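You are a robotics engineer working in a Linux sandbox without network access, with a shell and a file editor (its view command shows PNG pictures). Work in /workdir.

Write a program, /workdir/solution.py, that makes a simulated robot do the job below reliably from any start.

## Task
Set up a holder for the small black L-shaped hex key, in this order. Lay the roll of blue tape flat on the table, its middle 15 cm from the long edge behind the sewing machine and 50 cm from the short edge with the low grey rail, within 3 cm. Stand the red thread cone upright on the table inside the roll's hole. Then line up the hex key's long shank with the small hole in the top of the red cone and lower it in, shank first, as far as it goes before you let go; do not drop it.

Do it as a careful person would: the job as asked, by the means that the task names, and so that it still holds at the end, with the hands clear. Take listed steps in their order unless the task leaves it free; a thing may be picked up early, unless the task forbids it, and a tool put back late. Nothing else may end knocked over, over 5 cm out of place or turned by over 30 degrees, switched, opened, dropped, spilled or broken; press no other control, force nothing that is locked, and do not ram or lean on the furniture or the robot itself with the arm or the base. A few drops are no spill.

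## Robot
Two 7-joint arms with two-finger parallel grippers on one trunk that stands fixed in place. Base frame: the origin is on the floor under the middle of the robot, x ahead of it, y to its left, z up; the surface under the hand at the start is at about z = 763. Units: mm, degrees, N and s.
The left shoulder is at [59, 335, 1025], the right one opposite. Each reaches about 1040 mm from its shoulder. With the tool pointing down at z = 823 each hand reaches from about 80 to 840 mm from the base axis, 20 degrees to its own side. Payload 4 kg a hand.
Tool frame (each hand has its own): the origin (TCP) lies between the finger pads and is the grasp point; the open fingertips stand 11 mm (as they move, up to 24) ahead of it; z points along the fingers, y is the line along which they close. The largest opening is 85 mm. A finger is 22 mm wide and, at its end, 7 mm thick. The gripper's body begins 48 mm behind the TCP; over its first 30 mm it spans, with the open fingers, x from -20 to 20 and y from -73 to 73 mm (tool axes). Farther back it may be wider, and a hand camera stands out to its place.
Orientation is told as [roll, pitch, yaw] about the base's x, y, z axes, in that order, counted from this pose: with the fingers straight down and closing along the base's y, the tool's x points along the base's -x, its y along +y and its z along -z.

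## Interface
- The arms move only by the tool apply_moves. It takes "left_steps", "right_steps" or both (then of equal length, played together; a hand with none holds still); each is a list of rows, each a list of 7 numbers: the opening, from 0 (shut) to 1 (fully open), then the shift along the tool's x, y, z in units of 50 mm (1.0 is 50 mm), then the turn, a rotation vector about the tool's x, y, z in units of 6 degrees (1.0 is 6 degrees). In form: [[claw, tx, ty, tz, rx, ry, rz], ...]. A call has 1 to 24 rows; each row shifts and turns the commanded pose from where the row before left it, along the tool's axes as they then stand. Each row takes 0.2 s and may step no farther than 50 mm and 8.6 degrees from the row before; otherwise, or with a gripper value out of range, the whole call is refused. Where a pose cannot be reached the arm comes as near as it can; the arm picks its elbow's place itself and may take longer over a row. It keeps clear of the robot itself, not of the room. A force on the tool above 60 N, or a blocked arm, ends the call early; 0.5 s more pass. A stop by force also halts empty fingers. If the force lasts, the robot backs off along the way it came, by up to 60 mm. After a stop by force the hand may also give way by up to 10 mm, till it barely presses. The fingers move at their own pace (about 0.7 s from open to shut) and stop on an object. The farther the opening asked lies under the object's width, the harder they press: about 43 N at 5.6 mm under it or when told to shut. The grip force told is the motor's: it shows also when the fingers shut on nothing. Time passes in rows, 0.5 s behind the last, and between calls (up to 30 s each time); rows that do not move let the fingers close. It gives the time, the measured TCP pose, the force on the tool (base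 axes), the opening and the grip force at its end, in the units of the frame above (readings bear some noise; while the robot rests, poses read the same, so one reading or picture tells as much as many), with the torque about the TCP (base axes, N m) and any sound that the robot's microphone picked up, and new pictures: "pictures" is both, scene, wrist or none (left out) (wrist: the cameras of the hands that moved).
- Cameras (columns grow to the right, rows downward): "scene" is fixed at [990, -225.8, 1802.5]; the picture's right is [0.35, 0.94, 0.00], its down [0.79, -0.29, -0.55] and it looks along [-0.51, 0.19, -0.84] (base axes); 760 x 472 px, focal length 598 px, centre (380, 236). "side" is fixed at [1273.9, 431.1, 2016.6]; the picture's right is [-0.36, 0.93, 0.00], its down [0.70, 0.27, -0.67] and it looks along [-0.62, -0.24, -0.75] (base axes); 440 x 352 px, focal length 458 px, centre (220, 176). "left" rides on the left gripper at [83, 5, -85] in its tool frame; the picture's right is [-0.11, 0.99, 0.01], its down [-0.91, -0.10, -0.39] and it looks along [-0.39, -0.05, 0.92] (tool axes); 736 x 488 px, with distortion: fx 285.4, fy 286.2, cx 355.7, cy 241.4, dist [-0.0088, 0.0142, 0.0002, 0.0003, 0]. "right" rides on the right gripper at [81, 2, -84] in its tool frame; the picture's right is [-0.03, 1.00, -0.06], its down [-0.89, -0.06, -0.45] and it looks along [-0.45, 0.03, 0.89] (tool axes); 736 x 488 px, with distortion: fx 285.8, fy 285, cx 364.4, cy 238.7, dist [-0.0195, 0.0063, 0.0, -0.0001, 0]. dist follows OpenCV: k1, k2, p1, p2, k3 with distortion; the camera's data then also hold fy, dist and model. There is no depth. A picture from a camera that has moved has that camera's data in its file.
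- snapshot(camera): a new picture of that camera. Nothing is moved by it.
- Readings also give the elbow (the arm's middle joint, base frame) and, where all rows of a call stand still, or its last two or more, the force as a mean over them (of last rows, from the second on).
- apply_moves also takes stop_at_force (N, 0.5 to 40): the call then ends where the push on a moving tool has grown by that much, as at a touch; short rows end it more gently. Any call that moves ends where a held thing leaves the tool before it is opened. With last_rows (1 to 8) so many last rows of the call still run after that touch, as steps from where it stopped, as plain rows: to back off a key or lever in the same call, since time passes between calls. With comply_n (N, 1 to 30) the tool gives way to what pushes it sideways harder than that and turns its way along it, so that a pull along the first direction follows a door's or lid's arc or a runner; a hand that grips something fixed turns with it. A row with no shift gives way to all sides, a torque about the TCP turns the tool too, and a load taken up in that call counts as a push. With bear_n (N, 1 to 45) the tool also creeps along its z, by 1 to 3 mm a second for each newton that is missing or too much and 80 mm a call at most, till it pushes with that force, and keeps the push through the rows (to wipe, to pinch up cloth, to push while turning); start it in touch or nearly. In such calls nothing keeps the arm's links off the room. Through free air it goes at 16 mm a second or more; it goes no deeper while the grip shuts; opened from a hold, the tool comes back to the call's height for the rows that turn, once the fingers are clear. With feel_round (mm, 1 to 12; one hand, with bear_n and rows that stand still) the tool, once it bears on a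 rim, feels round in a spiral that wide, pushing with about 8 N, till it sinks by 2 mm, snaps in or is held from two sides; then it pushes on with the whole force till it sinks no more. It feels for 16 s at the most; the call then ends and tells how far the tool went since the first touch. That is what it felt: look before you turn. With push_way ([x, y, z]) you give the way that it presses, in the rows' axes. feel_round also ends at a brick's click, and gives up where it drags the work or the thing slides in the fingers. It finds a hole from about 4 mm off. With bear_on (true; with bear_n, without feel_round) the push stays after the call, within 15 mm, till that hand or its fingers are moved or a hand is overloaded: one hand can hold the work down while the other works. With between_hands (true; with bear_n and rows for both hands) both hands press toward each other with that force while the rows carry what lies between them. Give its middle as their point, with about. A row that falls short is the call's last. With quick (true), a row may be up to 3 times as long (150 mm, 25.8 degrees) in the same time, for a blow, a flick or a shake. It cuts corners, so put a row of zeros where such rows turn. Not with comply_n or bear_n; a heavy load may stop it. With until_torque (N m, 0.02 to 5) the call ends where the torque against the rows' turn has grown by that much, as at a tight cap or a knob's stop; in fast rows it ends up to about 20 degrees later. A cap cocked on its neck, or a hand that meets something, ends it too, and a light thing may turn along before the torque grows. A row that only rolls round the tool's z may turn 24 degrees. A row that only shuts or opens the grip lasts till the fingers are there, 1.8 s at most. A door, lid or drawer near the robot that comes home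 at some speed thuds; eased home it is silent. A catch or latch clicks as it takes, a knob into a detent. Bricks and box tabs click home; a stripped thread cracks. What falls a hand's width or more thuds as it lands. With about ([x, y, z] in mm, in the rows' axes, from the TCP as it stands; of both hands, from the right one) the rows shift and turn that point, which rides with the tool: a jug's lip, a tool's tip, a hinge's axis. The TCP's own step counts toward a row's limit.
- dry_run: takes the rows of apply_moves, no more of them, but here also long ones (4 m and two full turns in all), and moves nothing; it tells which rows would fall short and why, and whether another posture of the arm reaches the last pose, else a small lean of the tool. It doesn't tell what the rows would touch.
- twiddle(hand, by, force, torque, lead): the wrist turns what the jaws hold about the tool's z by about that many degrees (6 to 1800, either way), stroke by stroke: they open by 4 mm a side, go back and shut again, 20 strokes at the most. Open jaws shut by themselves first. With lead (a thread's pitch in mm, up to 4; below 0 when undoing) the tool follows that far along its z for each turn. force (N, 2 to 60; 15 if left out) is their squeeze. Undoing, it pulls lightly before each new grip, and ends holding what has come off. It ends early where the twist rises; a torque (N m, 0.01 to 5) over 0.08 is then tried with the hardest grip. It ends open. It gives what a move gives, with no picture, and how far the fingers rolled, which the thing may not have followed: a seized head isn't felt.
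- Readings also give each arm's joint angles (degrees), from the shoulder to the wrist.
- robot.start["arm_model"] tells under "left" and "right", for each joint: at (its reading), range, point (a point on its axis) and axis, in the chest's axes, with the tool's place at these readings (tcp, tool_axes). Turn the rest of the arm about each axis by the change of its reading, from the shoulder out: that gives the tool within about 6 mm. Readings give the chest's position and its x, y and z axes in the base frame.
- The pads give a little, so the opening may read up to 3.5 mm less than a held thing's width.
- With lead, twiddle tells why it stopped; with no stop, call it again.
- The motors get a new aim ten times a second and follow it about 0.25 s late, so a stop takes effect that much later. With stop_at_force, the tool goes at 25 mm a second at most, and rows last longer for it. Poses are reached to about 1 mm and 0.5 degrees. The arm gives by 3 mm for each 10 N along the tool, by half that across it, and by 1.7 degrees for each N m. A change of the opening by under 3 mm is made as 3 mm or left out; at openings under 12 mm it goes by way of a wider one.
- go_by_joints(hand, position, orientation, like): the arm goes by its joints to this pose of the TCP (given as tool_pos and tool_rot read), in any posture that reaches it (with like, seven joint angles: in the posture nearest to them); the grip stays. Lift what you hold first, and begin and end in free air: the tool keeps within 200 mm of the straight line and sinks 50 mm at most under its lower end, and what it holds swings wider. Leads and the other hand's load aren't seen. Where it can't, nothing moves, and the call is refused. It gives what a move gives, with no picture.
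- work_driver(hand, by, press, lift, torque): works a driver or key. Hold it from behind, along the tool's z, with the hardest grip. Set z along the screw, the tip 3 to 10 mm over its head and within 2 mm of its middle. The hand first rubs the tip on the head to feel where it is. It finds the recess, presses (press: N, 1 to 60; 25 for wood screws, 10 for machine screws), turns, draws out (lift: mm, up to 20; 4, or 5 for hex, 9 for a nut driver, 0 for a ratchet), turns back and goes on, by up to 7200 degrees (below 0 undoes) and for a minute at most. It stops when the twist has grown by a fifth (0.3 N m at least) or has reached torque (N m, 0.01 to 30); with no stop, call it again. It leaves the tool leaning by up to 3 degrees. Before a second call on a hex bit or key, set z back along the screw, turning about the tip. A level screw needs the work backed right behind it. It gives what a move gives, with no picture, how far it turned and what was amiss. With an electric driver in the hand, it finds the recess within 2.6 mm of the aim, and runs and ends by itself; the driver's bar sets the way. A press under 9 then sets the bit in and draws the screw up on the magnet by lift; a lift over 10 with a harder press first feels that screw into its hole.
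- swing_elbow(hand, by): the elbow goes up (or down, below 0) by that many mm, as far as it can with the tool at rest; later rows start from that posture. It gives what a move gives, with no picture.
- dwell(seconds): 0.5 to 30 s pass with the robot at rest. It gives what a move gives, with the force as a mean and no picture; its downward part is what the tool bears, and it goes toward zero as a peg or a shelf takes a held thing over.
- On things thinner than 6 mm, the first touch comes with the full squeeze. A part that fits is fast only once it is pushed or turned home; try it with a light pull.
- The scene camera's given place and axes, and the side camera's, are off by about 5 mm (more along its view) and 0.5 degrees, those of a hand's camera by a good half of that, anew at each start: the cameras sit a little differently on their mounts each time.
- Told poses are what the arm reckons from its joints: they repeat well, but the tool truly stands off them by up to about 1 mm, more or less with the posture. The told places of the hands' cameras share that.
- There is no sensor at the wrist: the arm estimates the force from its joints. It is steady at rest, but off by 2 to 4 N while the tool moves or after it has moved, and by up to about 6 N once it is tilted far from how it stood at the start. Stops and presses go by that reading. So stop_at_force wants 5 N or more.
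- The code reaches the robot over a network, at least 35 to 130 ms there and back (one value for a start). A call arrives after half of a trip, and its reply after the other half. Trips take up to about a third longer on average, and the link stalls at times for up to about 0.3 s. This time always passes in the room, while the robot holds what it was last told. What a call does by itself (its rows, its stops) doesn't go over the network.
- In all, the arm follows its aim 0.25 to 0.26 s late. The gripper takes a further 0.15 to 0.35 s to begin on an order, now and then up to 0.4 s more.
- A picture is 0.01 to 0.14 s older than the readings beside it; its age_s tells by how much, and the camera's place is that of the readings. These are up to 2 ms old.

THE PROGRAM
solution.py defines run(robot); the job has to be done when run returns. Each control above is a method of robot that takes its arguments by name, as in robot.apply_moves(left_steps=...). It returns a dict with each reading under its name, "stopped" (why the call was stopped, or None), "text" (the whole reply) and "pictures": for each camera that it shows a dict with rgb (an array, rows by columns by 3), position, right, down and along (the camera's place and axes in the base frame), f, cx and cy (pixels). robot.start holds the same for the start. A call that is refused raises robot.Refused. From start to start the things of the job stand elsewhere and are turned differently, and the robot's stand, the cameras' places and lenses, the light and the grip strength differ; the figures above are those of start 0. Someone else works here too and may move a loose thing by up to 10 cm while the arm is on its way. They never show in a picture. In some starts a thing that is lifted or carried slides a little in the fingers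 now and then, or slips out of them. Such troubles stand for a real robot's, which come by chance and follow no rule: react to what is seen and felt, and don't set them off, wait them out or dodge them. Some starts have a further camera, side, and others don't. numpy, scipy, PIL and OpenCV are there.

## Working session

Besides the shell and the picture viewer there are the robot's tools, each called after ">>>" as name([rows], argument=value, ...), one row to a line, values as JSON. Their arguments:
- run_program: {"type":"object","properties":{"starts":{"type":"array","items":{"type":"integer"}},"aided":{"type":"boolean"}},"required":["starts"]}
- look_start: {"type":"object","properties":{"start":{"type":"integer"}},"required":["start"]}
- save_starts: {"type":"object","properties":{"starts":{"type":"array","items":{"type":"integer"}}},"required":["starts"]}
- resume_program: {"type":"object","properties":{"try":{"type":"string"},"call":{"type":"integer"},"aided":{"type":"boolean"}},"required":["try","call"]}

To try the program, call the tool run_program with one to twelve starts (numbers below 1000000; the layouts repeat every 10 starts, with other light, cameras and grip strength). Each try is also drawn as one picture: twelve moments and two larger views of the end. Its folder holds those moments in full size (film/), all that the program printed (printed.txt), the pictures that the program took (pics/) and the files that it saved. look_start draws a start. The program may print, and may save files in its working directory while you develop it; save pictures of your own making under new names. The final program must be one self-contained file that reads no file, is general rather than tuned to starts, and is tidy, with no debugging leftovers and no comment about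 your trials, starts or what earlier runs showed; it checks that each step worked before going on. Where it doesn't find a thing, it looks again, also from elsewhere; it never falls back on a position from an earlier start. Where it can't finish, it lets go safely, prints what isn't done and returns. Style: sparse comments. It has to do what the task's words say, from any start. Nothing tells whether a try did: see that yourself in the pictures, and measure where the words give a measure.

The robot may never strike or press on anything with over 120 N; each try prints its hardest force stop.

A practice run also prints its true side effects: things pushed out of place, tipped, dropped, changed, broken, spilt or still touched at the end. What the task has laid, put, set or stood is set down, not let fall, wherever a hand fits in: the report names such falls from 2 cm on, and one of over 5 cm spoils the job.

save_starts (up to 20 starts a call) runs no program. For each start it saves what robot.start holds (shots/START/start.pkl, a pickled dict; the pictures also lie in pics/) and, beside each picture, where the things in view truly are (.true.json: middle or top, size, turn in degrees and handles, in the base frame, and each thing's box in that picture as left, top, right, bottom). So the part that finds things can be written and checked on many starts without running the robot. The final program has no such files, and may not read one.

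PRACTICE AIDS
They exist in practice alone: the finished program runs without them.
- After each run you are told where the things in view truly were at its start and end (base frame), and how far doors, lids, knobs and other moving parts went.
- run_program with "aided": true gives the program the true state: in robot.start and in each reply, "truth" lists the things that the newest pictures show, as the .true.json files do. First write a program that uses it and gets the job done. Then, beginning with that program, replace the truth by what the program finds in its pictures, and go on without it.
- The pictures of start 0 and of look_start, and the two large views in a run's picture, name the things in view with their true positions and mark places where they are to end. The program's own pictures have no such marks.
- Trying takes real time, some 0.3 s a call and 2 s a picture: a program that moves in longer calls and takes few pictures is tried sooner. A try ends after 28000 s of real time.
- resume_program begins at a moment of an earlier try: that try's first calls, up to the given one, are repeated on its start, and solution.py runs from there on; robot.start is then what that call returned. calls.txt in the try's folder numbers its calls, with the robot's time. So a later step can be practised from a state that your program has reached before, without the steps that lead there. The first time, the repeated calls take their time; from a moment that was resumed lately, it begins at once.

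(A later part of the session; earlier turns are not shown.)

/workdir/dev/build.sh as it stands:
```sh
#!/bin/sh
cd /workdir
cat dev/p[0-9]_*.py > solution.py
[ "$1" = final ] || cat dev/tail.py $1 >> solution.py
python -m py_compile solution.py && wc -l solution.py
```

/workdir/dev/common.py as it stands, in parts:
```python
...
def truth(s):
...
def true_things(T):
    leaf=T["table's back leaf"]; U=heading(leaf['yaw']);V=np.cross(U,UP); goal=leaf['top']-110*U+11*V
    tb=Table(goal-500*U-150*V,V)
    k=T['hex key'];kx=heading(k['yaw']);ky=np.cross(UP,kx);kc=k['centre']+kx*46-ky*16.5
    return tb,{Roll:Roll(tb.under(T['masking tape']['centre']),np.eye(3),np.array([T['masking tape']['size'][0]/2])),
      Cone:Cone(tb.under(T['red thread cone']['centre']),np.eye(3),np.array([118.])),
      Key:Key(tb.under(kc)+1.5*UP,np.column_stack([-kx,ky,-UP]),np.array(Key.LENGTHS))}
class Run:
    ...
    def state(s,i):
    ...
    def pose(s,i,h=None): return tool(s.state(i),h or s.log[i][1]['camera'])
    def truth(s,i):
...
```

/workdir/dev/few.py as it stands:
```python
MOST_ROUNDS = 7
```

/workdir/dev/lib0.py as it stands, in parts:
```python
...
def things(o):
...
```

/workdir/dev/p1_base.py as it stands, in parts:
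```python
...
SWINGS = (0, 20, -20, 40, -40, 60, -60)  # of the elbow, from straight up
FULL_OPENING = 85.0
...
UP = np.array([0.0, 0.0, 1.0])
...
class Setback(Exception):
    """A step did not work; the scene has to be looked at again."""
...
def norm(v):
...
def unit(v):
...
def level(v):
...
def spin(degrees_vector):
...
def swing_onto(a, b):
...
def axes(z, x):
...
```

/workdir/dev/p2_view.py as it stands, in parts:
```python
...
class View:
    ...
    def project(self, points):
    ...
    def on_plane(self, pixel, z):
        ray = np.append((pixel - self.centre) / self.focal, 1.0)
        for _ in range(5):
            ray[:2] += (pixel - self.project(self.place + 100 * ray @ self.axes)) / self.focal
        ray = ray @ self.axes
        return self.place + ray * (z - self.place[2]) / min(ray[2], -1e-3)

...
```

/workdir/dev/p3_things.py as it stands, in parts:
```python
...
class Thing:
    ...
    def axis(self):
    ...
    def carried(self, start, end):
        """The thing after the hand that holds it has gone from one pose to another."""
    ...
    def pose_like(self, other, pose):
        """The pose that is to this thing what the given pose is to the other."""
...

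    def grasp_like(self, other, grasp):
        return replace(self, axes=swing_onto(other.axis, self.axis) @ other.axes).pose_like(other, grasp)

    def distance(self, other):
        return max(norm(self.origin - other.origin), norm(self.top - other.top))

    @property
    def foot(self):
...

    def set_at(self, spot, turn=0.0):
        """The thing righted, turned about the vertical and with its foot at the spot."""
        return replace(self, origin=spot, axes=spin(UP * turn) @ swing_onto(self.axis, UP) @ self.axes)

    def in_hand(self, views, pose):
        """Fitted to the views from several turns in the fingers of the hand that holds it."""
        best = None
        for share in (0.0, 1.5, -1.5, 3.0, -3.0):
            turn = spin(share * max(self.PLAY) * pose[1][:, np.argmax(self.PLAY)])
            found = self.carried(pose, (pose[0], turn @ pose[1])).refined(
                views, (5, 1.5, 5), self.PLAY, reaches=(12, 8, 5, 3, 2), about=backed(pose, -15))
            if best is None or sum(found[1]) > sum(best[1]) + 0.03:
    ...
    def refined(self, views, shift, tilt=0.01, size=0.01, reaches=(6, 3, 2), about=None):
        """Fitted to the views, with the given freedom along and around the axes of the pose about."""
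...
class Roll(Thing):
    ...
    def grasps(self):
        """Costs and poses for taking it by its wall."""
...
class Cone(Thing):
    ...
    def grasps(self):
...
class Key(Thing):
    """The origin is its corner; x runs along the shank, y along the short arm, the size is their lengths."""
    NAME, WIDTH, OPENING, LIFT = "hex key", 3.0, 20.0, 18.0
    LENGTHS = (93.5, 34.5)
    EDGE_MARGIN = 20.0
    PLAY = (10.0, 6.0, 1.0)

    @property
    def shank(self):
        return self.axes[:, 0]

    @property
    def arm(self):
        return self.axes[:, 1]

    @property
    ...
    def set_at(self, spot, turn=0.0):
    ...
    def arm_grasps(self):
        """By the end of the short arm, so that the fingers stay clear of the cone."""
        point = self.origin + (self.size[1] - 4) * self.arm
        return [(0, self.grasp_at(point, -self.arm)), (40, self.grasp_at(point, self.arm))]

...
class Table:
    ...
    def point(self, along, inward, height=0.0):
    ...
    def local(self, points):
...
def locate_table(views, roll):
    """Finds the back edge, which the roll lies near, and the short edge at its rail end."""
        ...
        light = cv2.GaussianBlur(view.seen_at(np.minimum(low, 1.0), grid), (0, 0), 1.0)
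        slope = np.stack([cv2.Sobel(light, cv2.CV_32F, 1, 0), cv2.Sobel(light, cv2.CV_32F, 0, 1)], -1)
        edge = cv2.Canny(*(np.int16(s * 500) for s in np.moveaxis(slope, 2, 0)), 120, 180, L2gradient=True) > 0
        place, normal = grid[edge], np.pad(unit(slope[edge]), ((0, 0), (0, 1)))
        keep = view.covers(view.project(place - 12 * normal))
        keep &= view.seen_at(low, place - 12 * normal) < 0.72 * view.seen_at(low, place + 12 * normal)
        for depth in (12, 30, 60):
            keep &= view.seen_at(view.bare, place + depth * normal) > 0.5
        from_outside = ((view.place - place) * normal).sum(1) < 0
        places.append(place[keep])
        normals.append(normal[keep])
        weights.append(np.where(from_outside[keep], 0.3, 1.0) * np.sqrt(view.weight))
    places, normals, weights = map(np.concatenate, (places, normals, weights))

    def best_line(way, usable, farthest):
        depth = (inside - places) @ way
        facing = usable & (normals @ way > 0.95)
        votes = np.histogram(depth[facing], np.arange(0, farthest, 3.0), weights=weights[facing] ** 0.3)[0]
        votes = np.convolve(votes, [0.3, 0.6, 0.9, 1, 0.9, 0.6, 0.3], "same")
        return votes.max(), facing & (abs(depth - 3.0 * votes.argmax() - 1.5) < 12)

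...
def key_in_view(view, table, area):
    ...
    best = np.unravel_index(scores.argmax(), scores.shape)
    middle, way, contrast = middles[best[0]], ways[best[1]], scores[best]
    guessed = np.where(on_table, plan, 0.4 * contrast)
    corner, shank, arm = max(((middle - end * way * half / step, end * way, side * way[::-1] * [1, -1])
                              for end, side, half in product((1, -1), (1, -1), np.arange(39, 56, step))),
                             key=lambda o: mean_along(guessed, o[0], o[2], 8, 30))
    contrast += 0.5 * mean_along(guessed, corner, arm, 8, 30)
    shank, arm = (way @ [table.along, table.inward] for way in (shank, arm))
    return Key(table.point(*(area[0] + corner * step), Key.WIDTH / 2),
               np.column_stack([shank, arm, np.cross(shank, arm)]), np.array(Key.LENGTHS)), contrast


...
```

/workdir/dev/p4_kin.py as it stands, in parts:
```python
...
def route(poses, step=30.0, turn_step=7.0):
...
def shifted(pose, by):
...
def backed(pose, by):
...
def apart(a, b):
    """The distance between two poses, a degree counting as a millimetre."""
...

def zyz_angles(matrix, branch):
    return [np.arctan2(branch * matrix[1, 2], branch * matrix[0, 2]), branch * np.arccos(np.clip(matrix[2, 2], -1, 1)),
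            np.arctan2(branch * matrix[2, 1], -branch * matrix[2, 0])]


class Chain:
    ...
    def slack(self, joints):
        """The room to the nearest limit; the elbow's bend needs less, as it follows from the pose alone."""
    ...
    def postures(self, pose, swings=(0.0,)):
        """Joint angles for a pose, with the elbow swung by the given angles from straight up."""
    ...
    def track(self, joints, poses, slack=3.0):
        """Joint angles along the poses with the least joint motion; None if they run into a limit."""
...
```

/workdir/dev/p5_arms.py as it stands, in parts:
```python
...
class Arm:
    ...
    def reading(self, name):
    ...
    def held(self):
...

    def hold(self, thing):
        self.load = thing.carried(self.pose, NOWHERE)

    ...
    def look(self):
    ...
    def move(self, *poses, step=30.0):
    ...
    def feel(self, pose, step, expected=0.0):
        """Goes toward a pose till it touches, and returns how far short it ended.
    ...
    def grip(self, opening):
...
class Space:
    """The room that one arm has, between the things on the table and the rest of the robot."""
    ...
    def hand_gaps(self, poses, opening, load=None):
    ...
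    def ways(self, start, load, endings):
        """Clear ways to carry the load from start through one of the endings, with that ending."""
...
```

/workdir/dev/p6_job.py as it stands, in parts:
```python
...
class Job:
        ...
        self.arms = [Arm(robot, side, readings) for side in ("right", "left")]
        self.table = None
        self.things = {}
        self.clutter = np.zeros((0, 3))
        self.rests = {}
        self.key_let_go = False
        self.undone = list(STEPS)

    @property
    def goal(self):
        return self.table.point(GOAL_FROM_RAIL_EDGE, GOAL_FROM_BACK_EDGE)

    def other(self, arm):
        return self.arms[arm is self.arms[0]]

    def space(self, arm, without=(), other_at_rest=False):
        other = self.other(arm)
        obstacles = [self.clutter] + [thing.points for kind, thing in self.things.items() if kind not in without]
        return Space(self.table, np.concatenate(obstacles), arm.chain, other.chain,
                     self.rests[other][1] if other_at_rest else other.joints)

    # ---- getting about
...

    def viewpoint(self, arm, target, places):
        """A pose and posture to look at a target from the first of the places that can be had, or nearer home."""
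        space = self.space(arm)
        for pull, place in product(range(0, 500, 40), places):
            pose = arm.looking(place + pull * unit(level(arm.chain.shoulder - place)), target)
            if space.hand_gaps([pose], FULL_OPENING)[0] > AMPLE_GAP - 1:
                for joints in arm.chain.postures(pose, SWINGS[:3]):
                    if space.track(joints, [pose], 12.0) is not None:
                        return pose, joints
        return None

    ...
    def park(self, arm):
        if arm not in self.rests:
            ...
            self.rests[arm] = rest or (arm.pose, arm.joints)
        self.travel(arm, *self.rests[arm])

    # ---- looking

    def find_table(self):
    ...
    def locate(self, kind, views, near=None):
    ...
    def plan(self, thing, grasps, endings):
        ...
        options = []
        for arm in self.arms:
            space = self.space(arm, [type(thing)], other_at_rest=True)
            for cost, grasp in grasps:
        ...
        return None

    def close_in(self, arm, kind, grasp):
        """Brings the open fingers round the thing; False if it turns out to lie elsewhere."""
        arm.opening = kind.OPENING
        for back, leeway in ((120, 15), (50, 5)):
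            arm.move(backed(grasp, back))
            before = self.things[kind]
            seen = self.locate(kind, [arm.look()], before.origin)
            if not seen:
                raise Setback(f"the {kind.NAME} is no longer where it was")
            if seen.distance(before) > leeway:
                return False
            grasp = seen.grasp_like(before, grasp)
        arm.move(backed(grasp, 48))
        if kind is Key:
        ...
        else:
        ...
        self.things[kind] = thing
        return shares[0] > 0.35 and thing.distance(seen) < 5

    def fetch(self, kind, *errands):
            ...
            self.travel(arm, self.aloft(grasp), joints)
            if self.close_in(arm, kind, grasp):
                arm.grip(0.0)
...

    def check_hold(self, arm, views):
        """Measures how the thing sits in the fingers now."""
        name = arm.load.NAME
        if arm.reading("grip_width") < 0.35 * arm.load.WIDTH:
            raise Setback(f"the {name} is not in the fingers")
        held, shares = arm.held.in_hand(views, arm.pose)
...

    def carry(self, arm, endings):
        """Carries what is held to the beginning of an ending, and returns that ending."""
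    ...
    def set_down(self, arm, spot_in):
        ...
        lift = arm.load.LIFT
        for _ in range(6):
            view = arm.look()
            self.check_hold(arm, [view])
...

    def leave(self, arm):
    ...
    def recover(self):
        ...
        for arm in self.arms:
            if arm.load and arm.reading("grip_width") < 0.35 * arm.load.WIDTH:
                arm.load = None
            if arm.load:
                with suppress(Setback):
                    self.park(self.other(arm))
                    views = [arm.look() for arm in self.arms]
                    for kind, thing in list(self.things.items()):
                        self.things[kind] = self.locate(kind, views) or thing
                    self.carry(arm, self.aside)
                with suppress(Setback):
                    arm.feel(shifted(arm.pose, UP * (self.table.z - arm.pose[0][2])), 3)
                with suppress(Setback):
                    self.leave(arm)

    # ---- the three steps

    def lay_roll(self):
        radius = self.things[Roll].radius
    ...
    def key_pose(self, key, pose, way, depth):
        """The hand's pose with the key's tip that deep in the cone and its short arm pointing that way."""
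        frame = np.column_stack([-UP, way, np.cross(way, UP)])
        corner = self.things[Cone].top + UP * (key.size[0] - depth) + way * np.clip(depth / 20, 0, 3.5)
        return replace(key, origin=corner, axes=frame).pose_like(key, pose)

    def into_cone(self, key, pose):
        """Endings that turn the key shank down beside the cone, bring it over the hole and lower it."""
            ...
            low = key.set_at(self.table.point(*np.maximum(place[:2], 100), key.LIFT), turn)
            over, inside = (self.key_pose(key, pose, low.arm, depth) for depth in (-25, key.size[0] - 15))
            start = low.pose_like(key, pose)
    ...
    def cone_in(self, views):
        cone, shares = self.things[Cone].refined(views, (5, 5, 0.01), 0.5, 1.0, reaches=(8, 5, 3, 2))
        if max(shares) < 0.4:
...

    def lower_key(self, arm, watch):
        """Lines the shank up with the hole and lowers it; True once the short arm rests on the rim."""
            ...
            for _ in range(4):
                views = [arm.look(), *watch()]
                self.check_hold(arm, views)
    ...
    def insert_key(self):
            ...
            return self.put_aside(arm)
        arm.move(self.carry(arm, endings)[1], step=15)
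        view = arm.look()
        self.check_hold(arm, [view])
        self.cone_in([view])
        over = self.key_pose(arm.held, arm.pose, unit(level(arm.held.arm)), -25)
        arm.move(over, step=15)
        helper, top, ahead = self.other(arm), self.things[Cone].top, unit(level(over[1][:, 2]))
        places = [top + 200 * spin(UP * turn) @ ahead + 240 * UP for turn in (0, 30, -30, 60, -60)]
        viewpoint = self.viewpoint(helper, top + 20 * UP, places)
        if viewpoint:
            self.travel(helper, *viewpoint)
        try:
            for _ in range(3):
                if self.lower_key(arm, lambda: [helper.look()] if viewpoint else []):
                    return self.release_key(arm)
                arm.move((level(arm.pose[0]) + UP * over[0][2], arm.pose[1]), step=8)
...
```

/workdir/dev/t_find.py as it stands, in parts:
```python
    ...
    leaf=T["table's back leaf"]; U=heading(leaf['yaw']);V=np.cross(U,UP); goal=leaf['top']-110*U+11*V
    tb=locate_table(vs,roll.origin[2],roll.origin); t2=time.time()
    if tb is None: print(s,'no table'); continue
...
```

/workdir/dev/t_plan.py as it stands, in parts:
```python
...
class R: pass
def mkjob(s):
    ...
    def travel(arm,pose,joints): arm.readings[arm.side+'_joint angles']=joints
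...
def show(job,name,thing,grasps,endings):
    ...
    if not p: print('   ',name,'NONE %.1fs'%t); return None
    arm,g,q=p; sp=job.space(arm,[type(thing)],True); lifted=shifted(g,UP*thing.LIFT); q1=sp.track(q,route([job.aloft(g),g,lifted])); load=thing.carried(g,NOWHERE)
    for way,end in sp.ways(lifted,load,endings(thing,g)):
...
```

```bash
cd /workdir && cat > dev/t2.py <<'E'
exec(open('dev/t_plan.py').read().split("if __name__")[0])
r=Run('006_start1')
job=mkjob(1)
T=truth(1); T.update(r.truth(200))
job.table,job.things=true_things(T)
th=job.things
print(job.table.local(th[Key].origin),job.table.local(th[Key].tip), job.table.local(th[Cone].origin))
p=show(job,'key',th[Key],th[Key].arm_grasps(),job.into_cone)
print(p[1][0],p[2])
arm=job.arms[0]
st=r.state(201); arm.readings.update(st); arm.hold(th.pop(Key)); arm.readings.update(r.state(202))
sp=job.space(arm)
for k,(way,ending) in enumerate(sp.ways(arm.pose,arm.load,job.into_cone(arm.held,arm.pose))):
    path=arm.chain.track(arm.joints,way+route(ending),-90)
    print(k,job.table.local(ending[0][0]),None if path is None else min(arm.chain.slack(q) for q in path),[sp.track(arm.joints,way+route(ending),s) is not None for s in (8,2)])
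for k,e in enumerate(job.into_cone(arm.held,arm.pose)):
    print(k,[len(arm.chain.postures(p,SWINGS[:5])) for p in e],sp.hand_gaps(route(e),20).min().round(1),sp.hand_gaps([e[0],*route(e[:-1])],3,arm.load).min().round(1))
E
python dev/t2.py
```

```text
[202.95  60.67   1.5 ] [183.51 152.12   1.5 ] [495.45 147.49   0.  ]
    key right 0.1s x [1.  0.2 0. ] -> x [0.1 1.  0. ] z [ 1.  -0.1  0. ] len 175/175 maxh 18 gap 223 [-10.  37. -42. 126.  47.  34. -35.] [-33.  90. -58. 115.  49. -44. -43.]
[ 370.21 -212.05  775.73] [-35.4   16.5  -69.81 110.99  17.22  64.22  -8.3 ]
0 [327.78 134.34  41.9 ] 24.69671805198452 [True, True]
1 [328.71 169.49  41.9 ] 15.07521779012859 [True, True]
2 [336.93 203.68  41.9 ] 17.830894357511866 [False, False]
3 [352.08 235.41  41.9 ] 24.36930042746731 [False, False]
4 [393.02 100.69  41.9 ] 8.708252448168196 [False, False]
5 [393.02 100.69  41.9 ] -26.659957705104745 [False, False]
6 [373.49 263.29  41.9 ] 27.994710518700217 [False, False]
0 [9, 8, 10, 8] 6.3 26.6
1 [9, 0, 10, 9] 6.3 26.6
2 [8, 8, 8, 8] 6.3 26.6
3 [9, 0, 5, 7] 6.3 26.6
4 [7, 8, 8, 8] 6.3 26.6
5 [9, 0, 10, 9] 6.3 26.6
6 [8, 6, 8, 8] 6.3 26.6
7 [9, 8, 10, 10] 6.3 20.4
8 [9, 6, 6, 8] 6.3 26.6
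9 [8, 0, 6, 6] 6.3 26.6
10 [9, 8, 10, 10] 6.3 -2.2
11 [8, 0, 0, 0] -21.7 -21.7
12 [9, 8, 10, 10] -15.1 -18.4
13 [9, 0, 0, 0] -53.2 -53.2
14 [9, 8, 8, 8] -16.8 -27.1
15 [0, 0, 0, 0] -129.2 -129.2
16 [8, 8, 8, 8] -10.5 -17.5
17 [0, 0, 0, 0] -123.4 -123.4
18 [0, 0, 0, 0] 6.3 -5.6
19 [0, 0, 0, 0] -83.8 -83.8
20 [0, 0, 0, 0] -25.0 -25.0
21 [0, 0, 0, 0] -67.7 -67.7
22 [0, 0, 0, 0] -27.9 -27.9
23 [0, 0, 0, 0] -84.8 -84.8
24 [0, 0, 0, 0] 6.3 26.6
25 [0, 0, 0, 0] -73.1 -73.1
26 [0, 0, 0, 0] 6.3 26.6
27 [0, 0, 0, 0] -58.2 -58.2
28 [0, 0, 0, 0] 6.3 13.3
29 [0, 0, 0, 0] -27.8 -27.8
```

```bash
cd /workdir && grep -n -A14 '== stand_cone' runs/006_start6/dev.txt | cut -c1-230; grep -A60 '== insert_key' runs/006_start6/dev.txt | cut -c1-230
```

```text
49:== stand_cone
50-   #35 go_by left t 62.2 [451.7 158.6 983.6] F [0.2, 1.2, 0.2] w 44.8 0.1 q [21. 20. -3. 94.  1. 66. -4.] dq 3 
51-   #36 apply left t 63.5 [450.3 159.3 978.7] F [0.4, 0.2, -0.2] w 72.9 0.0 q [22. 20. -2. 95.  1. 65. -5.]  
52- locate 1 red cone at [452.2 157.4 812.5] size [118.] tilt 0.0  ERR [ 0.2  1.4 -1.5] true tilt 0 size 68.0
53-   #38 apply left t 65.0 [452.3 157.3 907.9] F [0.7, 0.8, -0.9] w 72.9 0.1 q [ 23.  25.  -1. 102.   0.  53.  -4.]  
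54- locate 1 red cone at [415.9 202.6 812.6] size [118.] tilt 0.0  ERR [ 0.9  0.6 -1.4] true tilt 0 size 68.0
55- close_in False red cone at [415.9 202.6 812.6] size [118.] tilt 0.0  ERR [ 0.9  0.6 -1.4] true tilt 0 size 68.0
56-   #40 apply left t 66.7 [452.3 157.6 983.6] F [1.0, -0.1, -1.6] w 72.9 0.1 q [23. 20. -1. 94.  0. 66. -4.]  
57-   #41 go_by left t 68.0 [415.4 203.1 983.1] F [0.8, -0.4, -1.1] w 72.9 0.0 q [ 19.  13.  -0. 104.   0.  63.   1.] dq 1 
58-   #42 apply left t 68.8 [416.1 202.3 978.8] F [0.9, -0.7, -0.5] w 72.9 0.0 q [ 19.  14.  -0. 104.   0.  62.   0.]  
59- locate 1 red cone at [415.7 203.4 812.5] size [118.] tilt 0.0  ERR [ 0.7  1.4 -1.5] true tilt 0 size 68.0
60-   #44 apply left t 70.2 [415.4 203.6 908.7] F [0.4, -0.3, -0.8] w 72.9 0.0 q [ 19.  19.  -0. 111.  -0.  50.   0.]  
61- locate 1 red cone at [415.7 202.7 812.5] size [118.] tilt 0.0  ERR [ 0.7  0.7 -1.5] true tilt 0 size 68.0
62-   #46 apply left t 71.3 [415.8 202.3 906.1] F [-0.1, 0.3, 0.0] w 72.9 0.0 q [ 19.  19.  -0. 112.   0.  49.   0.]  
63-   #47 apply left t 73.9 [415.6 202.3 858.2] F [-0.2, 0.9, 0.5] w 72.9 0.0 q [ 19.  24.  -0. 115.   0.  40.  -0.]  
== insert_key
   #63 go_by right t 103.6 [ 447.3 -248.5  983.2] F [-1.3, -0.2, -0.3] w 20.4 0.0 q [ 10.  16.  -2. 100.   1.  64. 133.] dq 2 
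   #64 apply right t 104.8 [ 446.5 -248.6  897. ] F [-0.2, -0.5, -1.6] w 20.4 0.0 q [ 10.  22.  -3. 109.   1.  49. 132.]  
 locate 1 hex key at [ 461.5 -203.5  754.9] size [94.  34.8] tilt 90.0  ERR [ 0.5  0.5 -1.1] true tilt 0 size 95.0
   #66 apply right t 106.2 [ 447.1 -250.   826.9] F [0.9, -0.2, -1.3] w 20.4 0.1 q [ 11.  30.  -1. 114.   1.  37. 133.]  
 locate 1 hex key at [ 461.5 -203.4  754.9] size [94.2 35.2] tilt 90.0  ERR [ 0.5  0.6 -1.1] true tilt 0 size 95.0
   #68 apply right t 107.2 [ 446.8 -249.1  825.1] F [0.0, -1.0, -1.8] w 20.4 0.2 q [ 11.  30.  -1. 114.   1.  35. 133.]  
   #69 apply right t 108.2 [ 447.  -248.3  792.4] F [-0.5, -0.6, -0.6] w 20.4 0.0 q [ 11.  34.  -1. 115.   1.  31. 132.]  
   #70 apply right t 111.4 [ 447.8 -248.2  779. ] F [0.3, -0.3, 0.6] w 20.4 0.1 q [ 11.  36.  -1. 116.   2.  28. 132.]  stopped in row 13 (right hand): the force on the tool changed by as much as was asked; the commanded pose now 
 feel short 9.9
 close_in True hex key at [ 460.3 -203.5  756.9] size [93.3 34.7] tilt 90.0  ERR [-0.7  0.5  0.9] true tilt 0 size 95.0
   #72 apply right t 113.6 [ 447.8 -248.5  779.1] F [0.0, -0.5, -0.8] w 2.2 75.8 q [ 11.  36.  -2. 116.   2.  28. 132.]  
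   #73 apply right t 114.8 [ 447.  -248.8  797. ] F [-0.3, 0.4, -0.4] w 2.2 75.9 q [ 10.  34.  -2. 115.   2.  31. 132.]  
 hold hex key at [ 459.9 -202.4  777.6] size [93.3 34.7] tilt 92.3  ERR [-1.1  0.6  0.6] true tilt 3 size 95.0 shares ['0.92'] moved [ 0.2  1.3 -0.9] [-2.3 -0.1 -0.3]
   #75 apply right t 120.4 [ 349.  -209.5  794.7] F [0.6, -1.0, -0.2] w 2.2 75.8 q [ 43.  30.  30. 132. -39.  27.  38.]  
   #76 apply right t 121.8 [ 335.6 -204.4  794.2] F [0.6, 0.2, 0.0] w 2.2 75.7 q [ 47.  30.  34. 134. -44.  26.  25.]  
   #77 apply right t 125.1 [ 336.5 -205.3  988.6] F [0.2, -0.7, -1.2] w 2.2 76.3 q [-24.  51.  12. 127. -56. 102.  93.]  
 hold hex key at [ 352.2 -192.   944. ] size [93.3 34.7] tilt 3.6  ERR [ 1.2 -8.   1. ] true tilt 88 size 95.0 shares ['0.61'] moved [ 0.8 -0.6 -7.3] [  3.5 -13.6   0.5]
 cone_in red cone at [361.5 -35.5 813.5] size [119.7] tilt 0.2  ERR [-0.5  1.5 -0.5] true tilt 0 size 68.0
   #79 apply right t 128.1 [327.7 -50.3 990.8] F [0.3, -0.9, -1.2] w 2.2 75.6 q [ -4.  47.   3. 138. -82.  90.  96.]  
   #80 go_by left t 130.5 [ 386.8   97.8 1023.9] F [0.1, 3.0, 0.1] w 72.5 0.1 q [ -4.  16.  -0. 120. -60.  69.  76.] dq 1 
== lower_key
 hold hex key at [343.5 -38.1 945.7] size [93.3 34.7] tilt 5.6  ERR [ 0.5 -5.1  1.7] true tilt 84 size 95.0 shares ['0.75', '0.61'] moved [-1.1  0.6  7.5] [-5.6 -3.3 -0.2]
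 cone_in red cone at [361.1 -39.1 813.1] size [119.] tilt 0.2  ERR [-0.9 -2.1 -0.9] true tilt 0 size 68.0
   #83 apply right t 132.1 [331.1 -60.9 988.8] F [0.6, -1.8, -0.2] w 2.2 75.1 q [ -7.  53.   2. 137. -80.  94. 100.]  
 feel short 0.0
 hold hex key at [346.3 -44.5 945. ] size [93.3 34.7] tilt 0.4  ERR [ 1.3 -5.5  1. ] true tilt 89 size 95.0 shares ['0.78', '0.72'] moved [-0.1 -0.2  0.3] [-0.3 -1.9  0.2]
 cone_in red cone at [360.8 -39.2 812.9] size [118.6] tilt 0.2  ERR [-1.2 -2.2 -1.1] true tilt 0 size 68.0
   #86 apply right t 134.1 [329.4 -62.  975.3] F [0.6, -2.3, -1.0] w 2.2 75.6 q [ -7.  56.   2. 136. -79.  94. 103.]  
 feel short 0.0
 hold hex key at [344.8 -45.5 931.4] size [93.3 34.7] tilt 0.3  ERR [ 0.8 -5.5  0.4] true tilt 89 size 95.0 shares ['0.72', '0.75'] moved [ 0.3  0.2 -0.2] [-0.2  0.2 -0. ]
   #89 apply right t 137.7 [328.4 -62.  939.1] F [-0.4, -2.1, -0.1] w 2.2 75.5 q [ -7.  64.   1. 134. -79.  93. 108.]  
 feel short 0.0
 hold hex key at [344.4 -46.6 895.4] size [93.3 34.7] tilt 0.5  ERR [ 1.4 -6.6  0.4] true tilt 89 size 95.0 shares ['0.64', '0.75'] moved [-0.1  0.1  0.2] [-0.6 -4.2  0.3]
   #92 apply right t 140.8 [325.9 -63.2 884.4] F [-0.3, -1.0, -1.5] w 2.2 75.6 q [ -7.  74.   2. 130. -78.  93. 113.]  
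 feel short 0.0
   #93 apply right t 144.4 [325.7 -63.3 872.7] F [-0.8, 0.3, -0.9] w 2.2 75.4 q [ -8.  76.   1. 129. -78.  93. 114.]  stopped in row 15 (right hand): the force on the tool changed by as much as was asked; the commanded pose now li
 feel short 7.9
== release_key
   #94 apply right t 145.8 [325.7 -63.3 872.9] F [-0.2, -1.1, -0.6] w 14.1 0.1 q [ -7.  75.   2. 129. -78.  92. 114.]  
   #95 apply right t 149.4 [ 313.9 -119.8  869.9] F [-1.2, -1.1, -1.0] w 14.1 0.0 q [-15.  76.   7. 128. -69.  93. 115.]  
== survey
   #96 go_by left t 151.8 [ 339.1  265.6 1092.4] F [0.3, 1.4, -1.5] w 72.5 0.0 q [-16. -14.   2. 117. -29.  71.  51.] dq 2 
   #97 apply right t 153.3 [ 313.7 -119.2  983.6] F [-0.7, -1.8, -1.2] w 14.1 0.0 q [-14.  56.   8. 137. -67.  97. 104.]  
   #98 go_by right t 157.2 [ 333.6 -339.8 1101. ] F [-0.9, 0.2, 0.2] w 14.1 0.1 q [-31. -16.   2. 116. -28.  73.  53.] dq 2 
 locate 2 roll at [362.8 -36.7 764.7] size [53.] tilt 0.0  ERR [-0.2  1.3 -1.3] true tilt 0 size 105.0
 locate 2 red cone at [361.8 -38.3 812.6] size [118.] tilt 0.0  ERR [-0.2 -1.3 -1.4] true tilt 0 size 68.0
 locate 2 hex key at [ 249.1 -289.   754.9] size [94.8 34.5] tilt 90.0  ERR [ -86.9 -249.   -74.1] true tilt 90 size 95.0
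   #101 go_by right t 160.6 [ 341.6 -118.1 1005.2] F [-1.8, -0.5, -1.1] w 14.1 0.1 q [ 10.  -8.   0. 139. -62.  36.  77.] dq 1 
   #103 go_by right t 163.4 [ 333.7 -340.1 1101.2] F [-1.9, 0.5, -0.7] w 14.1 0.0 q [-31. -16.   2. 116. -28.  73.  53.] dq 2 
   #104 go_by left t 166.2 [332.1  38.3 994.9] F [0.8, 1.2, -0.1] w 72.5 0.2 q [ 19.   0.  -6. 133. -64.  32.  73.] dq 7 
   #106 go_by left t 169.2 [ 338.9  266.4 1092.3] F [1.1, 0.5, 0.2] w 72.5 0.1 q [-16. -14.   2. 117. -29.  71.  51.] dq 2 
 seated True
cpu 6.480466001
```

```bash
cd /workdir && cp -r dev /tmp/dev_bak1 && cat > dev/ed.py <<'E'
def sub(f, a, b, n=1):
    f = [x for x in __import__('glob').glob(f'/workdir/dev/{f}*.py')][0]
    s = open(f).read()
    assert s.count(a) == n, (f, s.count(a), a)
    open(f, 'w').write(s.replace(a, b))
E
cat > /tmp/e.py <<'E'
exec(open('dev/ed.py').read())
sub('p3','''    def grasp_like(self, other, grasp):
        return replace(self, axes=swing_onto(other.axis, self.axis) @ other.axes).pose_like(other, grasp)

    def distance(self, other):
        return max(norm(self.origin - other.origin), norm(self.top - other.top))

''','')
sub('p3','''        return replace(self, origin=spot, axes=spin(UP * turn) @ swing_onto(self.axis, UP) @ self.axes)
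''','''        return self.carried((self.foot, np.eye(3)), (spot, spin(UP * turn) @ swing_onto(self.axis, UP)))
''')
sub('p3','''    """The origin is its corner; x runs along the shank, y along the short arm, the size is their lengths."""''',
'''    """The origin is its corner, the size how far the shank reaches along x and the short arm along y (either way)."""''')
sub('p3','PLAY = (10.0, 6.0, 1.0)','PLAY = (10.0, 2.0, 1.0)')
sub('p3','''        return self.axes[:, 1]
''','''        return self.axes[:, 1] * np.sign(self.size[1])
''')
sub('p3','''    def set_at(self, spot, turn=0.0):
        flat = replace(self, axes=spin(UP * turn) @ swing_onto(self.axis, UP * np.sign(self.axis[2])) @ self.axes)
        return replace(flat, origin=flat.origin + spot - flat.foot)

    def grasp_like(self, other, grasp):
        return self.pose_like(other, grasp)

    def distance(self, other):
        return norm(self.points - other.points).max()

''','''    def hung_at(self, corner, way):
        """The key with its shank straight down and its short arm pointing that way."""
        return replace(self, origin=corner, axes=axes(np.cross(way, UP) * np.sign(self.size[1]), -UP))

''')
sub('p3','(self.size[1] - 4) * self.arm','(abs(self.size[1]) - 4) * self.arm')
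sub('p3','''    return Key(table.point(*(area[0] + corner * step), Key.WIDTH / 2),
               np.column_stack([shank, arm, np.cross(shank, arm)]), np.array(Key.LENGTHS)), contrast''',
'''    size = np.multiply(Key.LENGTHS, [1, np.cross(shank, arm)[2]])
    return Key(table.point(*(area[0] + corner * step), Key.WIDTH / 2), axes(UP, shank), size), contrast''')
sub('p3','''        from_outside = ((view.place - place) * normal).sum(1) < 0
        places.append(place[keep])
        normals.append(normal[keep])
        weights.append(np.where(from_outside[keep], 0.3, 1.0) * np.sqrt(view.weight))
''','''        place, normal = place[keep], normal[keep]
        from_outside = ((view.place - place) * normal).sum(1) < 0
        sharpness = norm(view.project(place + normal) - view.project(place))
        places.append(place)
        normals.append(normal)
        weights.append(np.where(from_outside, 0.3, 1.0) * sharpness * np.sqrt(view.weight))
''')
sub('p4','''def zyz_angles''','''def nearest(grasps, pose):
    return min((grasp for _, grasp in grasps), key=partial(apart, pose))


def zyz_angles''')
sub('p6','''        self.travel(arm, *self.rests[arm])
''','''        self.travel(arm, *self.rests[arm])
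        if arm.opening < FULL_OPENING:
            arm.grip(FULL_OPENING)
''')
sub('p6','def close_in(self, arm, kind, grasp):','def close_in(self, arm, kind, grasps, grasp):')
sub('p6','''        for back, leeway in ((120, 15), (50, 5)):
            arm.move(backed(grasp, back))
            before = self.things[kind]
            seen = self.locate(kind, [arm.look()], before.origin)
            if not seen:
                raise Setback(f"the {kind.NAME} is no longer where it was")
            if seen.distance(before) > leeway:
                return False
            grasp = seen.grasp_like(before, grasp)
''','''        for back in (120, 50):
            arm.move(backed(grasp, back))
            seen = self.locate(kind, [arm.look()], grasp[0])
            if not seen:
                raise Setback(f"the {kind.NAME} is no longer where it was")
            planned, grasp = grasp, nearest(grasps(seen), grasp)
            if apart(grasp, planned) > 15:
                return False
''')
sub('p6','return shares[0] > 0.35 and thing.distance(seen) < 5','return shares[0] > 0.35 and apart(nearest(grasps(thing), arm.pose), arm.pose) < 6')
sub('p6','''        for _ in range(5):
            thing = self.things[kind]''','''        for _ in range(6):
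            thing = self.things[kind]''')
sub('p6','self.close_in(arm, kind, grasp)','self.close_in(arm, kind, grasps, grasp)')
sub('p6','''        if arm.reading("grip_width") < 0.35 * arm.load.WIDTH:
            raise''','''        if not arm.loaded:
            raise''')
sub('p5','''    def hold(self, thing):''','''    @property
    def loaded(self):
        return self.load is not None and self.reading("grip_width") > 0.35 * self.load.WIDTH

    def hold(self, thing):''')
sub('p6','''            if arm.load and arm.reading("grip_width") < 0.35 * arm.load.WIDTH:
                arm.load = None
            if arm.load:
                with suppress(Setback):
                    self.park(self.other(arm))
                    views = [arm.look() for arm in self.arms]
                    for kind, thing in list(self.things.items()):
                        self.things[kind] = self.locate(kind, views) or thing
                    self.carry(arm, self.aside)
                with suppress(Setback):
                    arm.feel(shifted(arm.pose, UP * (self.table.z - arm.pose[0][2])), 3)
                with suppress(Setback):
                    self.leave(arm)
''','''            with suppress(Setback):
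                if arm.loaded:
                    self.park(self.other(arm))
                    views = [each.look() for each in self.arms]
                    for kind, thing in list(self.things.items()):
                        self.things[kind] = self.locate(kind, views) or thing
                    self.carry(arm, self.aside)
            with suppress(Setback):
                if arm.loaded:
                    arm.feel(shifted(arm.pose, UP * (self.table.z - arm.pose[0][2])), 3)
            with suppress(Setback):
                if arm.load:
                    self.leave(arm)
''')
sub('p6','''        frame = np.column_stack([-UP, way, np.cross(way, UP)])
        corner = self.things[Cone].top + UP * (key.size[0] - depth) + way * np.clip(depth / 20, 0, 3.5)
        return replace(key, origin=corner, axes=frame).pose_like(key, pose)
''','''        corner = self.things[Cone].top + UP * (key.size[0] - depth) + way * np.clip(depth / 25, 0, 2.5)
        return key.hung_at(corner, way).pose_like(key, pose)
''')
sub('p6','for depth in (-25, key.size[0] - 15))','for depth in (-25, key.size[0] - 30))')
sub('p6','''    def space(self, arm, without=(), other_at_rest=False):
        other = self.other(arm)
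        obstacles = [self.clutter] + [thing.points for kind, thing in self.things.items() if kind not in without]
        return Space(self.table, np.concatenate(obstacles), arm.chain, other.chain,
                     self.rests[other][1] if other_at_rest else other.joints)
''','''    def space(self, arm, without=None, other_joints=None):
        other = self.other(arm)
        obstacles = [self.clutter] + [thing.points for kind, thing in self.things.items() if kind is not without]
        return Space(self.table, np.concatenate(obstacles), arm.chain, other.chain,
                     other.joints if other_joints is None else other_joints)
''')
sub('p6','self.space(arm, [type(thing)], other_at_rest=True)','self.space(arm, type(thing), self.rests[self.other(arm)][1])')
sub('p6','''    def viewpoint(self, arm, target, places):''','''    def viewpoint(self, arm, target, places, other_joints=None):''')
sub('p6','''        space = self.space(arm)
        for pull''','''        space = self.space(arm, other_joints=other_joints)
        for pull''')
sub('p6','''        arm.move(self.carry(arm, endings)[1], step=15)
        view = arm.look()
        self.check_hold(arm, [view])
        self.cone_in([view])
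        over = self.key_pose(arm.held, arm.pose, unit(level(arm.held.arm)), -25)
        arm.move(over, step=15)
        helper, top, ahead = self.other(arm), self.things[Cone].top, unit(level(over[1][:, 2]))
        places = [top + 200 * spin(UP * turn) @ ahead + 240 * UP for turn in (0, 30, -30, 60, -60)]
        viewpoint = self.viewpoint(helper, top + 20 * UP, places)
        if viewpoint:
            self.travel(helper, *viewpoint)
        try:
            for _ in range(3):
                if self.lower_key(arm, lambda: [helper.look()] if viewpoint else []):
''','''        _, upended, over, _ = self.carry(arm, endings)
        watchers = [arm, *self.second_watcher(arm, route([arm.pose, upended, over]))]
        arm.move(upended, over, step=15)
        try:
            for _ in range(3):
                if self.lower_key(arm, watchers):
''')
sub('p6','''    def lower_key(self, arm, watch):''','''    def second_watcher(self, arm, poses):
        """Brings the other hand's camera to where it sees the hole, clear of the arm at the end of the poses."""
        helper, top, ahead = self.other(arm), self.things[Cone].top, unit(level(poses[-1][1][:, 2]))
        places = [top + 200 * spin(UP * turn) @ ahead + 240 * UP for turn in (0, 30, -30, 60, -60)]
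        joints = (arm.chain.track(arm.joints, poses, 0.0) or [arm.joints])[-1]
        viewpoint = self.viewpoint(helper, top + 20 * UP, places, joints)
        if not viewpoint:
            return []
        self.travel(helper, *viewpoint)
        self.cone_in([helper.look()])
        return [helper]

    def lower_key(self, arm, watchers):''')
sub('p6','views = [arm.look(), *watch()]','views = [watcher.look() for watcher in watchers]')
sub('p6','refined(views, (5, 5, 0.01), 0.5, 1.0, reaches=(8, 5, 3, 2))','refined(views, (5, 5, 0.01), 0.3, 0.3, reaches=(8, 5, 3, 2))')
sub('common',"np.column_stack([-kx,ky,-UP]),np.array(Key.LENGTHS))","axes(UP,-kx),np.array(Key.LENGTHS)*[1,-1])")
sub('t_plan',"job.space(arm,[type(thing)],True)","job.space(arm,type(thing),job.rests[job.other(arm)][1])")
sub('t_find',"locate_table(vs,roll.origin[2],roll.origin)","locate_table(vs,roll)")
E
python /tmp/e.py && dev/build.sh && python dev/t_plan.py | cut -c1-220 && python dev/t_find.py 0 1 2 3 4 5 6 7 8 9 11 15| cut -c1-200
```

```text
1542 solution.py
0 rests [(array([222., 118., 348.]), array([-20.,  -8.,  -0., 109., -29.,  68.,  42.])), (array([816., 117., 339.]), array([-22., -13.,   0., 115., -31.,  72.,  52.]))] 4598
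    roll left 0.4s x [-0.4  0.9  0. ] -> x [-0.4  0.9  0. ] z [ 0.  0. -1.] len 233/233 maxh 18 gap 28 [ 24.  36.   0. 104.  -0.  40.  -4.] [ 51.  45.   2.  89.  -2.  46. -29.]
    cone left 0.3s x [-0.7  0.7  0. ] -> x [-0.7  0.7  0. ] z [ 0.  0. -1.] len 141/141 maxh 38 gap 21 [ 42.  18.   0. 114.  -0.  48.  -2.] [46. 36.  0. 90. -0. 54. -5.]
    key  right 0.1s x [ 0.5 -0.9  0. ] -> x [-0.1  1.  -0. ] z [1.  0.1 0. ] len 225/181 maxh 18 gap 38 [ 24.  45.  -0.  87.   0.  48. 133.] [ -1.  62.   6. 127. -85.  95.  99.]
1 rests [(array([205., 132., 344.]), array([ -5., -10.,  -0., 120., -34.,  43.,  41.])), (array([737.,  70., 340.]), array([  7.,  46.,   0.,  35., -14.,  76.,   8.]))] 2235
    roll right 0.2s x [ 0.8 -0.6  0. ] -> x [ 0.8 -0.6  0. ] z [ 0.  0. -1.] len 40/40 maxh 18 gap 257 [27. 63. -0. 47.  0. 70. 53.] [27. 58. -1. 61.  1. 60. 53.]
    cone left 0.1s x [0.7 0.7 0.3] -> x [0.7 0.7 0.3] z [ 0.2  0.2 -1. ] len 297/297 maxh 38 gap 20 [ 10.  59.   0.  39.   3.  67. -10.] [ 37.  57.   4.  52.   6.  59. -38.]
    key  NONE 0.0s
    keyaside right 0.1s x [-0.2  1.   0. ] -> x [-1.  -0.2  0. ] z [ 0.  0. -1.] len 113/90 maxh 18 gap 297 [ 29.  35.   0. 112.  -0.  33. -85.] [  37.   44.   24.  100.  -26.   41. -145.]
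2 rests [(array([212., 126., 348.]), array([-27., -15.,   0., 118., -36.,  73.,  60.])), (array([810., 129., 345.]), array([-25., -18.,  -0., 118., -28.,  65.,  48.]))] 3366
    roll left 0.4s x [-0.3  0.9  0. ] -> x [-0.3  0.9  0. ] z [ 0.  0. -1.] len 222/222 maxh 18 gap 34 [ 22.  36.   0. 108.  -0.  37.  -2.] [ 52.  40.   2. 102.  -2.  38. -29.]
    cone left 0.2s x [0. 1. 0.] -> x [0. 1. 0.] z [ 0.  0. -1.] len 263/263 maxh 38 gap 22 [ 12.   9.   0. 129.  -0.  43. -12.] [ 42.  31.  -6. 102.   4.  47. -49.]
    key  right 0.1s x [ 0.2 -1.   0. ] -> x [-0.  1.  0.] z [1. 0. 0.] len 52/17 maxh 18 gap 30 [ 31.  28.   0. 129.  -0.  24. 135.] [ 10.  66.  10. 137. -94. 102. 112.]
3 rests [(array([220., 112., 342.]), array([ -1.,  20.,   0.,  77., -19.,  66.,  20.])), (array([807., 105., 345.]), array([-10.,  16.,   0.,  80., -16.,  68.,  19.]))] 2558
    roll left 0.2s x [-0.7  0.7  0. ] -> x [-0.7  0.7  0. ] z [ 0.  0. -1.] len 187/187 maxh 18 gap 65 [14. 62. -0. 49.  0. 70. 25.] [31. 59.  0. 59. -0. 62.  9.]
    cone left 0.2s x [-0.4  0.9  0. ] -> x [-0.4  0.9  0. ] z [ 0.  0. -1.] len 158/158 maxh 38 gap 22 [20. 34. -0. 88.  0. 59. -0.] [27. 55.  1. 52. -1. 73. -7.]
    key  right 0.0s x [-0.9 -0.5  0. ] -> x [-0.  1. -0.] z [1. 0. 0.] len 65/65 maxh 18 gap 240 [  14.   51.   -0.   74.    0.   55. -133.] [-29.  99. -80.  80.  -7.  40.  18.]
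4 rests [(array([218., 123., 351.]), array([-39., -19.,   0., 117., -28.,  74.,  51.])), (array([817., 115., 351.]), array([ -4., -15.,  -0., 113., -23.,  69.,  40.]))] 4786
    roll right 0.4s x [0.7 0.7 0. ] -> x [0.7 0.7 0. ] z [ 0.  0. -1.] len 75/75 maxh 18 gap 201 [ 43.  29.   0. 122.  -0.  29.  -3.] [ 32.  35.  -1. 116.   1.  30.   7.]
    cone left 0.2s x [-0.3  1.   0. ] -> x [-0.3  1.   0. ] z [ 0.  0. -1.] len 372/372 maxh 38 gap 23 [ 11.   4.   0. 134.  -0.  42.   9.] [ 48.  38.  -8.  88.   6.  54. -39.]
    key  right 0.1s x [0.6 0.8 0. ] -> x [ 0.1  1.  -0. ] z [ 1.  -0.1  0. ] len 95/95 maxh 18 gap 20 [ 12.  32.   0. 118.  -0.  30.  25.] [-40.  71. -29. 132. -65.  57.  95.]
5 rests [(array([213., 115., 345.]), array([-13.,  -6.,   0., 107., -27.,  69.,  40.])), (array([809., 117., 344.]), array([-19.,  -7.,   0., 109., -26.,  64.,  39.]))] 3188
    roll left 0.4s x [-0.6  0.8  0. ] -> x [-0.6  0.8  0. ] z [ 0.  0. -1.] len 40/40 maxh 18 gap 256 [ 44.  37.   0. 102.  -0.  40.  -4.] [45. 43.  0. 94. -0. 43. -5.]
    cone left 0.2s x [0. 1. 0.] -> x [0. 1. 0.] z [ 0.  0. -1.] len 290/290 maxh 38 gap 22 [ 6. 34. -0. 86.  0. 60. -6.] [ 38.  36.  -2.  91.   1.  53. -40.]
    key  NONE 0.0s
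    keyaside right 0.1s x [-0.1  1.   0. ] -> x [-1.  -0.1  0. ] z [ 0.  0. -1.] len 87/87 maxh 18 gap 296 [  6.  24.   0. 136.  -0.  20. -11.] [ 33.  34.  25. 125. -30.  28. -80.]
6 rests [(array([204., 125., 348.]), array([-34., -16.,   0., 116., -29.,  74.,  54.])), (array([809., 113., 339.]), array([-17., -13.,   0., 116., -29.,  71.,  51.]))] 4306
    roll left 0.4s x [-0.6  0.8  0. ] -> x [-0.6  0.8  0. ] z [ 0.  0. -1.] len 72/72 maxh 18 gap 37 [ 42.  34.   0. 112.  -0.  34.  -2.] [46. 42.  0. 99. -1. 39. -5.]
    cone left 0.3s x [-0.3  1.   0. ] -> x [-0.3  1.   0. ] z [ 0.  0. -1.] len 218/218 maxh 38 gap 23 [ 24.  26.   0. 103.  -0.  51.  -4.] [ 50.  35.  -2.  94.   1.  51. -32.]
    key  right 0.0s x [ 0.5 -0.8  0. ] -> x [ 0.1  1.  -0. ] z [ 1.  -0.1  0. ] len 113/113 maxh 18 gap 193 [ 12.  33.   0. 116.  -0.  31. 134.] [ -4.  65.   7. 133. -80.  93. 109.]
7 rests [(array([201., 115., 345.]), array([-11.,  -9.,  -0., 110., -26.,  68.,  41.])), (array([809., 114., 349.]), array([-21., -11.,  -0., 109., -20.,  70.,  35.]))] 3595
    roll left 0.4s x [-0.7  0.8  0. ] -> x [-0.7  0.8  0. ] z [ 0.  0. -1.] len 49/49 maxh 18 gap 226 [ 40.  38.   0. 101.  -0.  41.   0.] [ 46.  40.   0. 102.  -0.  38.  -6.]
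    cone left 0.3s x [-0.4  0.9  0. ] -> x [-0.4  0.9  0. ] z [ 0.  0. -1.] len 196/196 maxh 38 gap 19 [ 29.   9.   0. 128.  -0.  43.  -9.] [ 39.  32.  -1.  99.   1.  49. -21.]
    key  right 0.1s x [ 0.9 -0.4  0. ] -> x [ 0.1  1.  -0. ] z [ 1.  -0.1  0. ] len 84/84 maxh 18 gap 226 [ 21.  28.   0. 127.  -0.  25.  92.] [ -0.  63.  -6. 122. -88.  84.  94.]
8 rests [(array([208., 111., 349.]), array([-25., -11.,   0., 113., -29.,  76.,  50.])), (array([808., 121., 352.]), array([-19., -10.,   0., 111., -29.,  71.,  46.]))] 3981
    roll left 0.5s x [-1.  -0.1  0. ] -> x [-1.  -0.1  0. ] z [ 0.  0. -1.] len 545/231 maxh 18 gap 16 [ 22.  25.   0. 135.  -0.  20.  78.] [ 50.  39.   2. 106.  -2.  35.  52.]
    cone left 0.3s x [-0.6  0.8  0. ] -> x [-0.6  0.8  0. ] z [ 0.  0. -1.] len 105/105 maxh 38 gap 21 [ 36.  24.   0. 107.  -0.  49.   4.] [46. 35. -0. 95.  0. 50. -6.]
    key  right 0.0s x [-0.5 -0.9  0. ] -> x [-0.1  1.  -0. ] z [1.  0.1 0. ] len 59/59 maxh 18 gap 252 [ -11.   38.  -41.  124. -135.  -34.  -35.] [-46.  94. -56. 135. -95.  24. 120.]
9 rests [(array([205., 109., 350.]), array([-17.,  -8.,  -0., 107., -21.,  69.,  36.])), (array([816., 125., 349.]), array([-15., -13.,   0., 114., -27.,  65.,  44.]))] 3036
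    roll right 0.4s x [0.6 0.8 0. ] -> x [0.6 0.8 0. ] z [ 0.  0. -1.] len 87/87 maxh 18 gap 169 [42. 47. -0. 83.  0. 50. -2.] [ 46.  41.  -0. 101.   0.  38.  -6.]
    cone left 0.2s x [-0.4  0.9  0. ] -> x [-0.4  0.9  0. ] z [ 0.  0. -1.] len 251/251 maxh 38 gap 21 [ 17.  18.   0. 116.  -0.  46.   3.] [ 44.  38.  -2.  90.   2.  53. -26.]
    key  right 0.1s x [0.9 0.5 0. ] -> x [ 0.1  1.  -0. ] z [ 1.  -0.1  0. ] len 224/180 maxh 18 gap 203 [ -5.  24.   0. 140.  -0.  16.  72.] [-18.  65. -17. 119. -74.  74.  89.]
0 roll [ 1.04  0.75 -2.93] 1.0 goal [-4. -1.] cone [0.7 0.9] True key [0.1 0.7] [ 93.9 -34.8] 0.35 0.33
1 roll [ 1.78  0.06 -0.73] 2.0 goal [-1.  4.] cone [4.3 0.9] True key [-0.2 -0.4] [ 94.  -34.5] 0.23 0.18
2 roll [-1.08 -0.82 -0.22] 1.2 goal [-4.  4.] cone [-0.7  0.4] True key [-2.5  1.9] [ 93.5 -34.4] 0.40 0.47
3 roll [ 0.77  0.4  -0.7 ] 1.0 goal [-2.  2.] cone [-0.8  0.8] True key [-1.7  1.2] [ 93.1 -34.3] 0.30 0.26X
4 roll [ 0.4  -0.14  3.01] 1.1 goal [-1. -5.] cone [-0.3 -2.7] True key [-0.6  2.5] [ 93.2 -33.8] 0.39 0.34
5 roll [ 2.82  0.75 -8.86] 2.6 goal [-4. -9.] cone [3.6 4.9] True key [ 1.  -6.8] [ 94.8 -35.8] 0.52 0.46
6 roll [-0.25  0.21 -1.75] 0.4 goal [0. 1.] cone [-0.7  0.2] True key [1.6 0.5] [ 93.1 -34.8] 0.45 0.36
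7 roll [-1.25 -0.52 -2.01] 1.0 goal [-3. -1.] cone [ 0.2 -0.1] True key [-1.7 -0.2] [ 93.3 -34.5] 0.41 0.47
8 roll [ 1.24 -1.66 -5.09] 2.1 goal [-6. -7.] cone [ 0.9 -2.4] True key [-0.8 -5. ] [ 94.4 -34.5] 0.40 0.48
9 roll [-0.85  2.71  2.86] -0.5 goal [-0. 11.] cone [-0.3  1.5] True key [0.2 6. ] [ 93.  -34.7] 0.42 0.07X
11 roll [ 0.11  0.49 -6.12] 2.9 goal [-6. -0.] cone [1.3 1.5] True key [ 3.2 -4. ] [ 94.3 -35.1] 0.31 0.32
15 roll [ 0.37  0.42 -2.22] 1.2 goal [-2. -1.] cone [-0.4  0.9] True key [-0.5 -0.9] [ 93.3 -35.2] 0.42 0.38
[0.1  0.28 0.16 0.2 ]
```

```bash
cd /workdir && echo "MOST_ROUNDS = 10" > dev/few.py && dev/build.sh dev/few.py
```

```text
1543 solution.py
```

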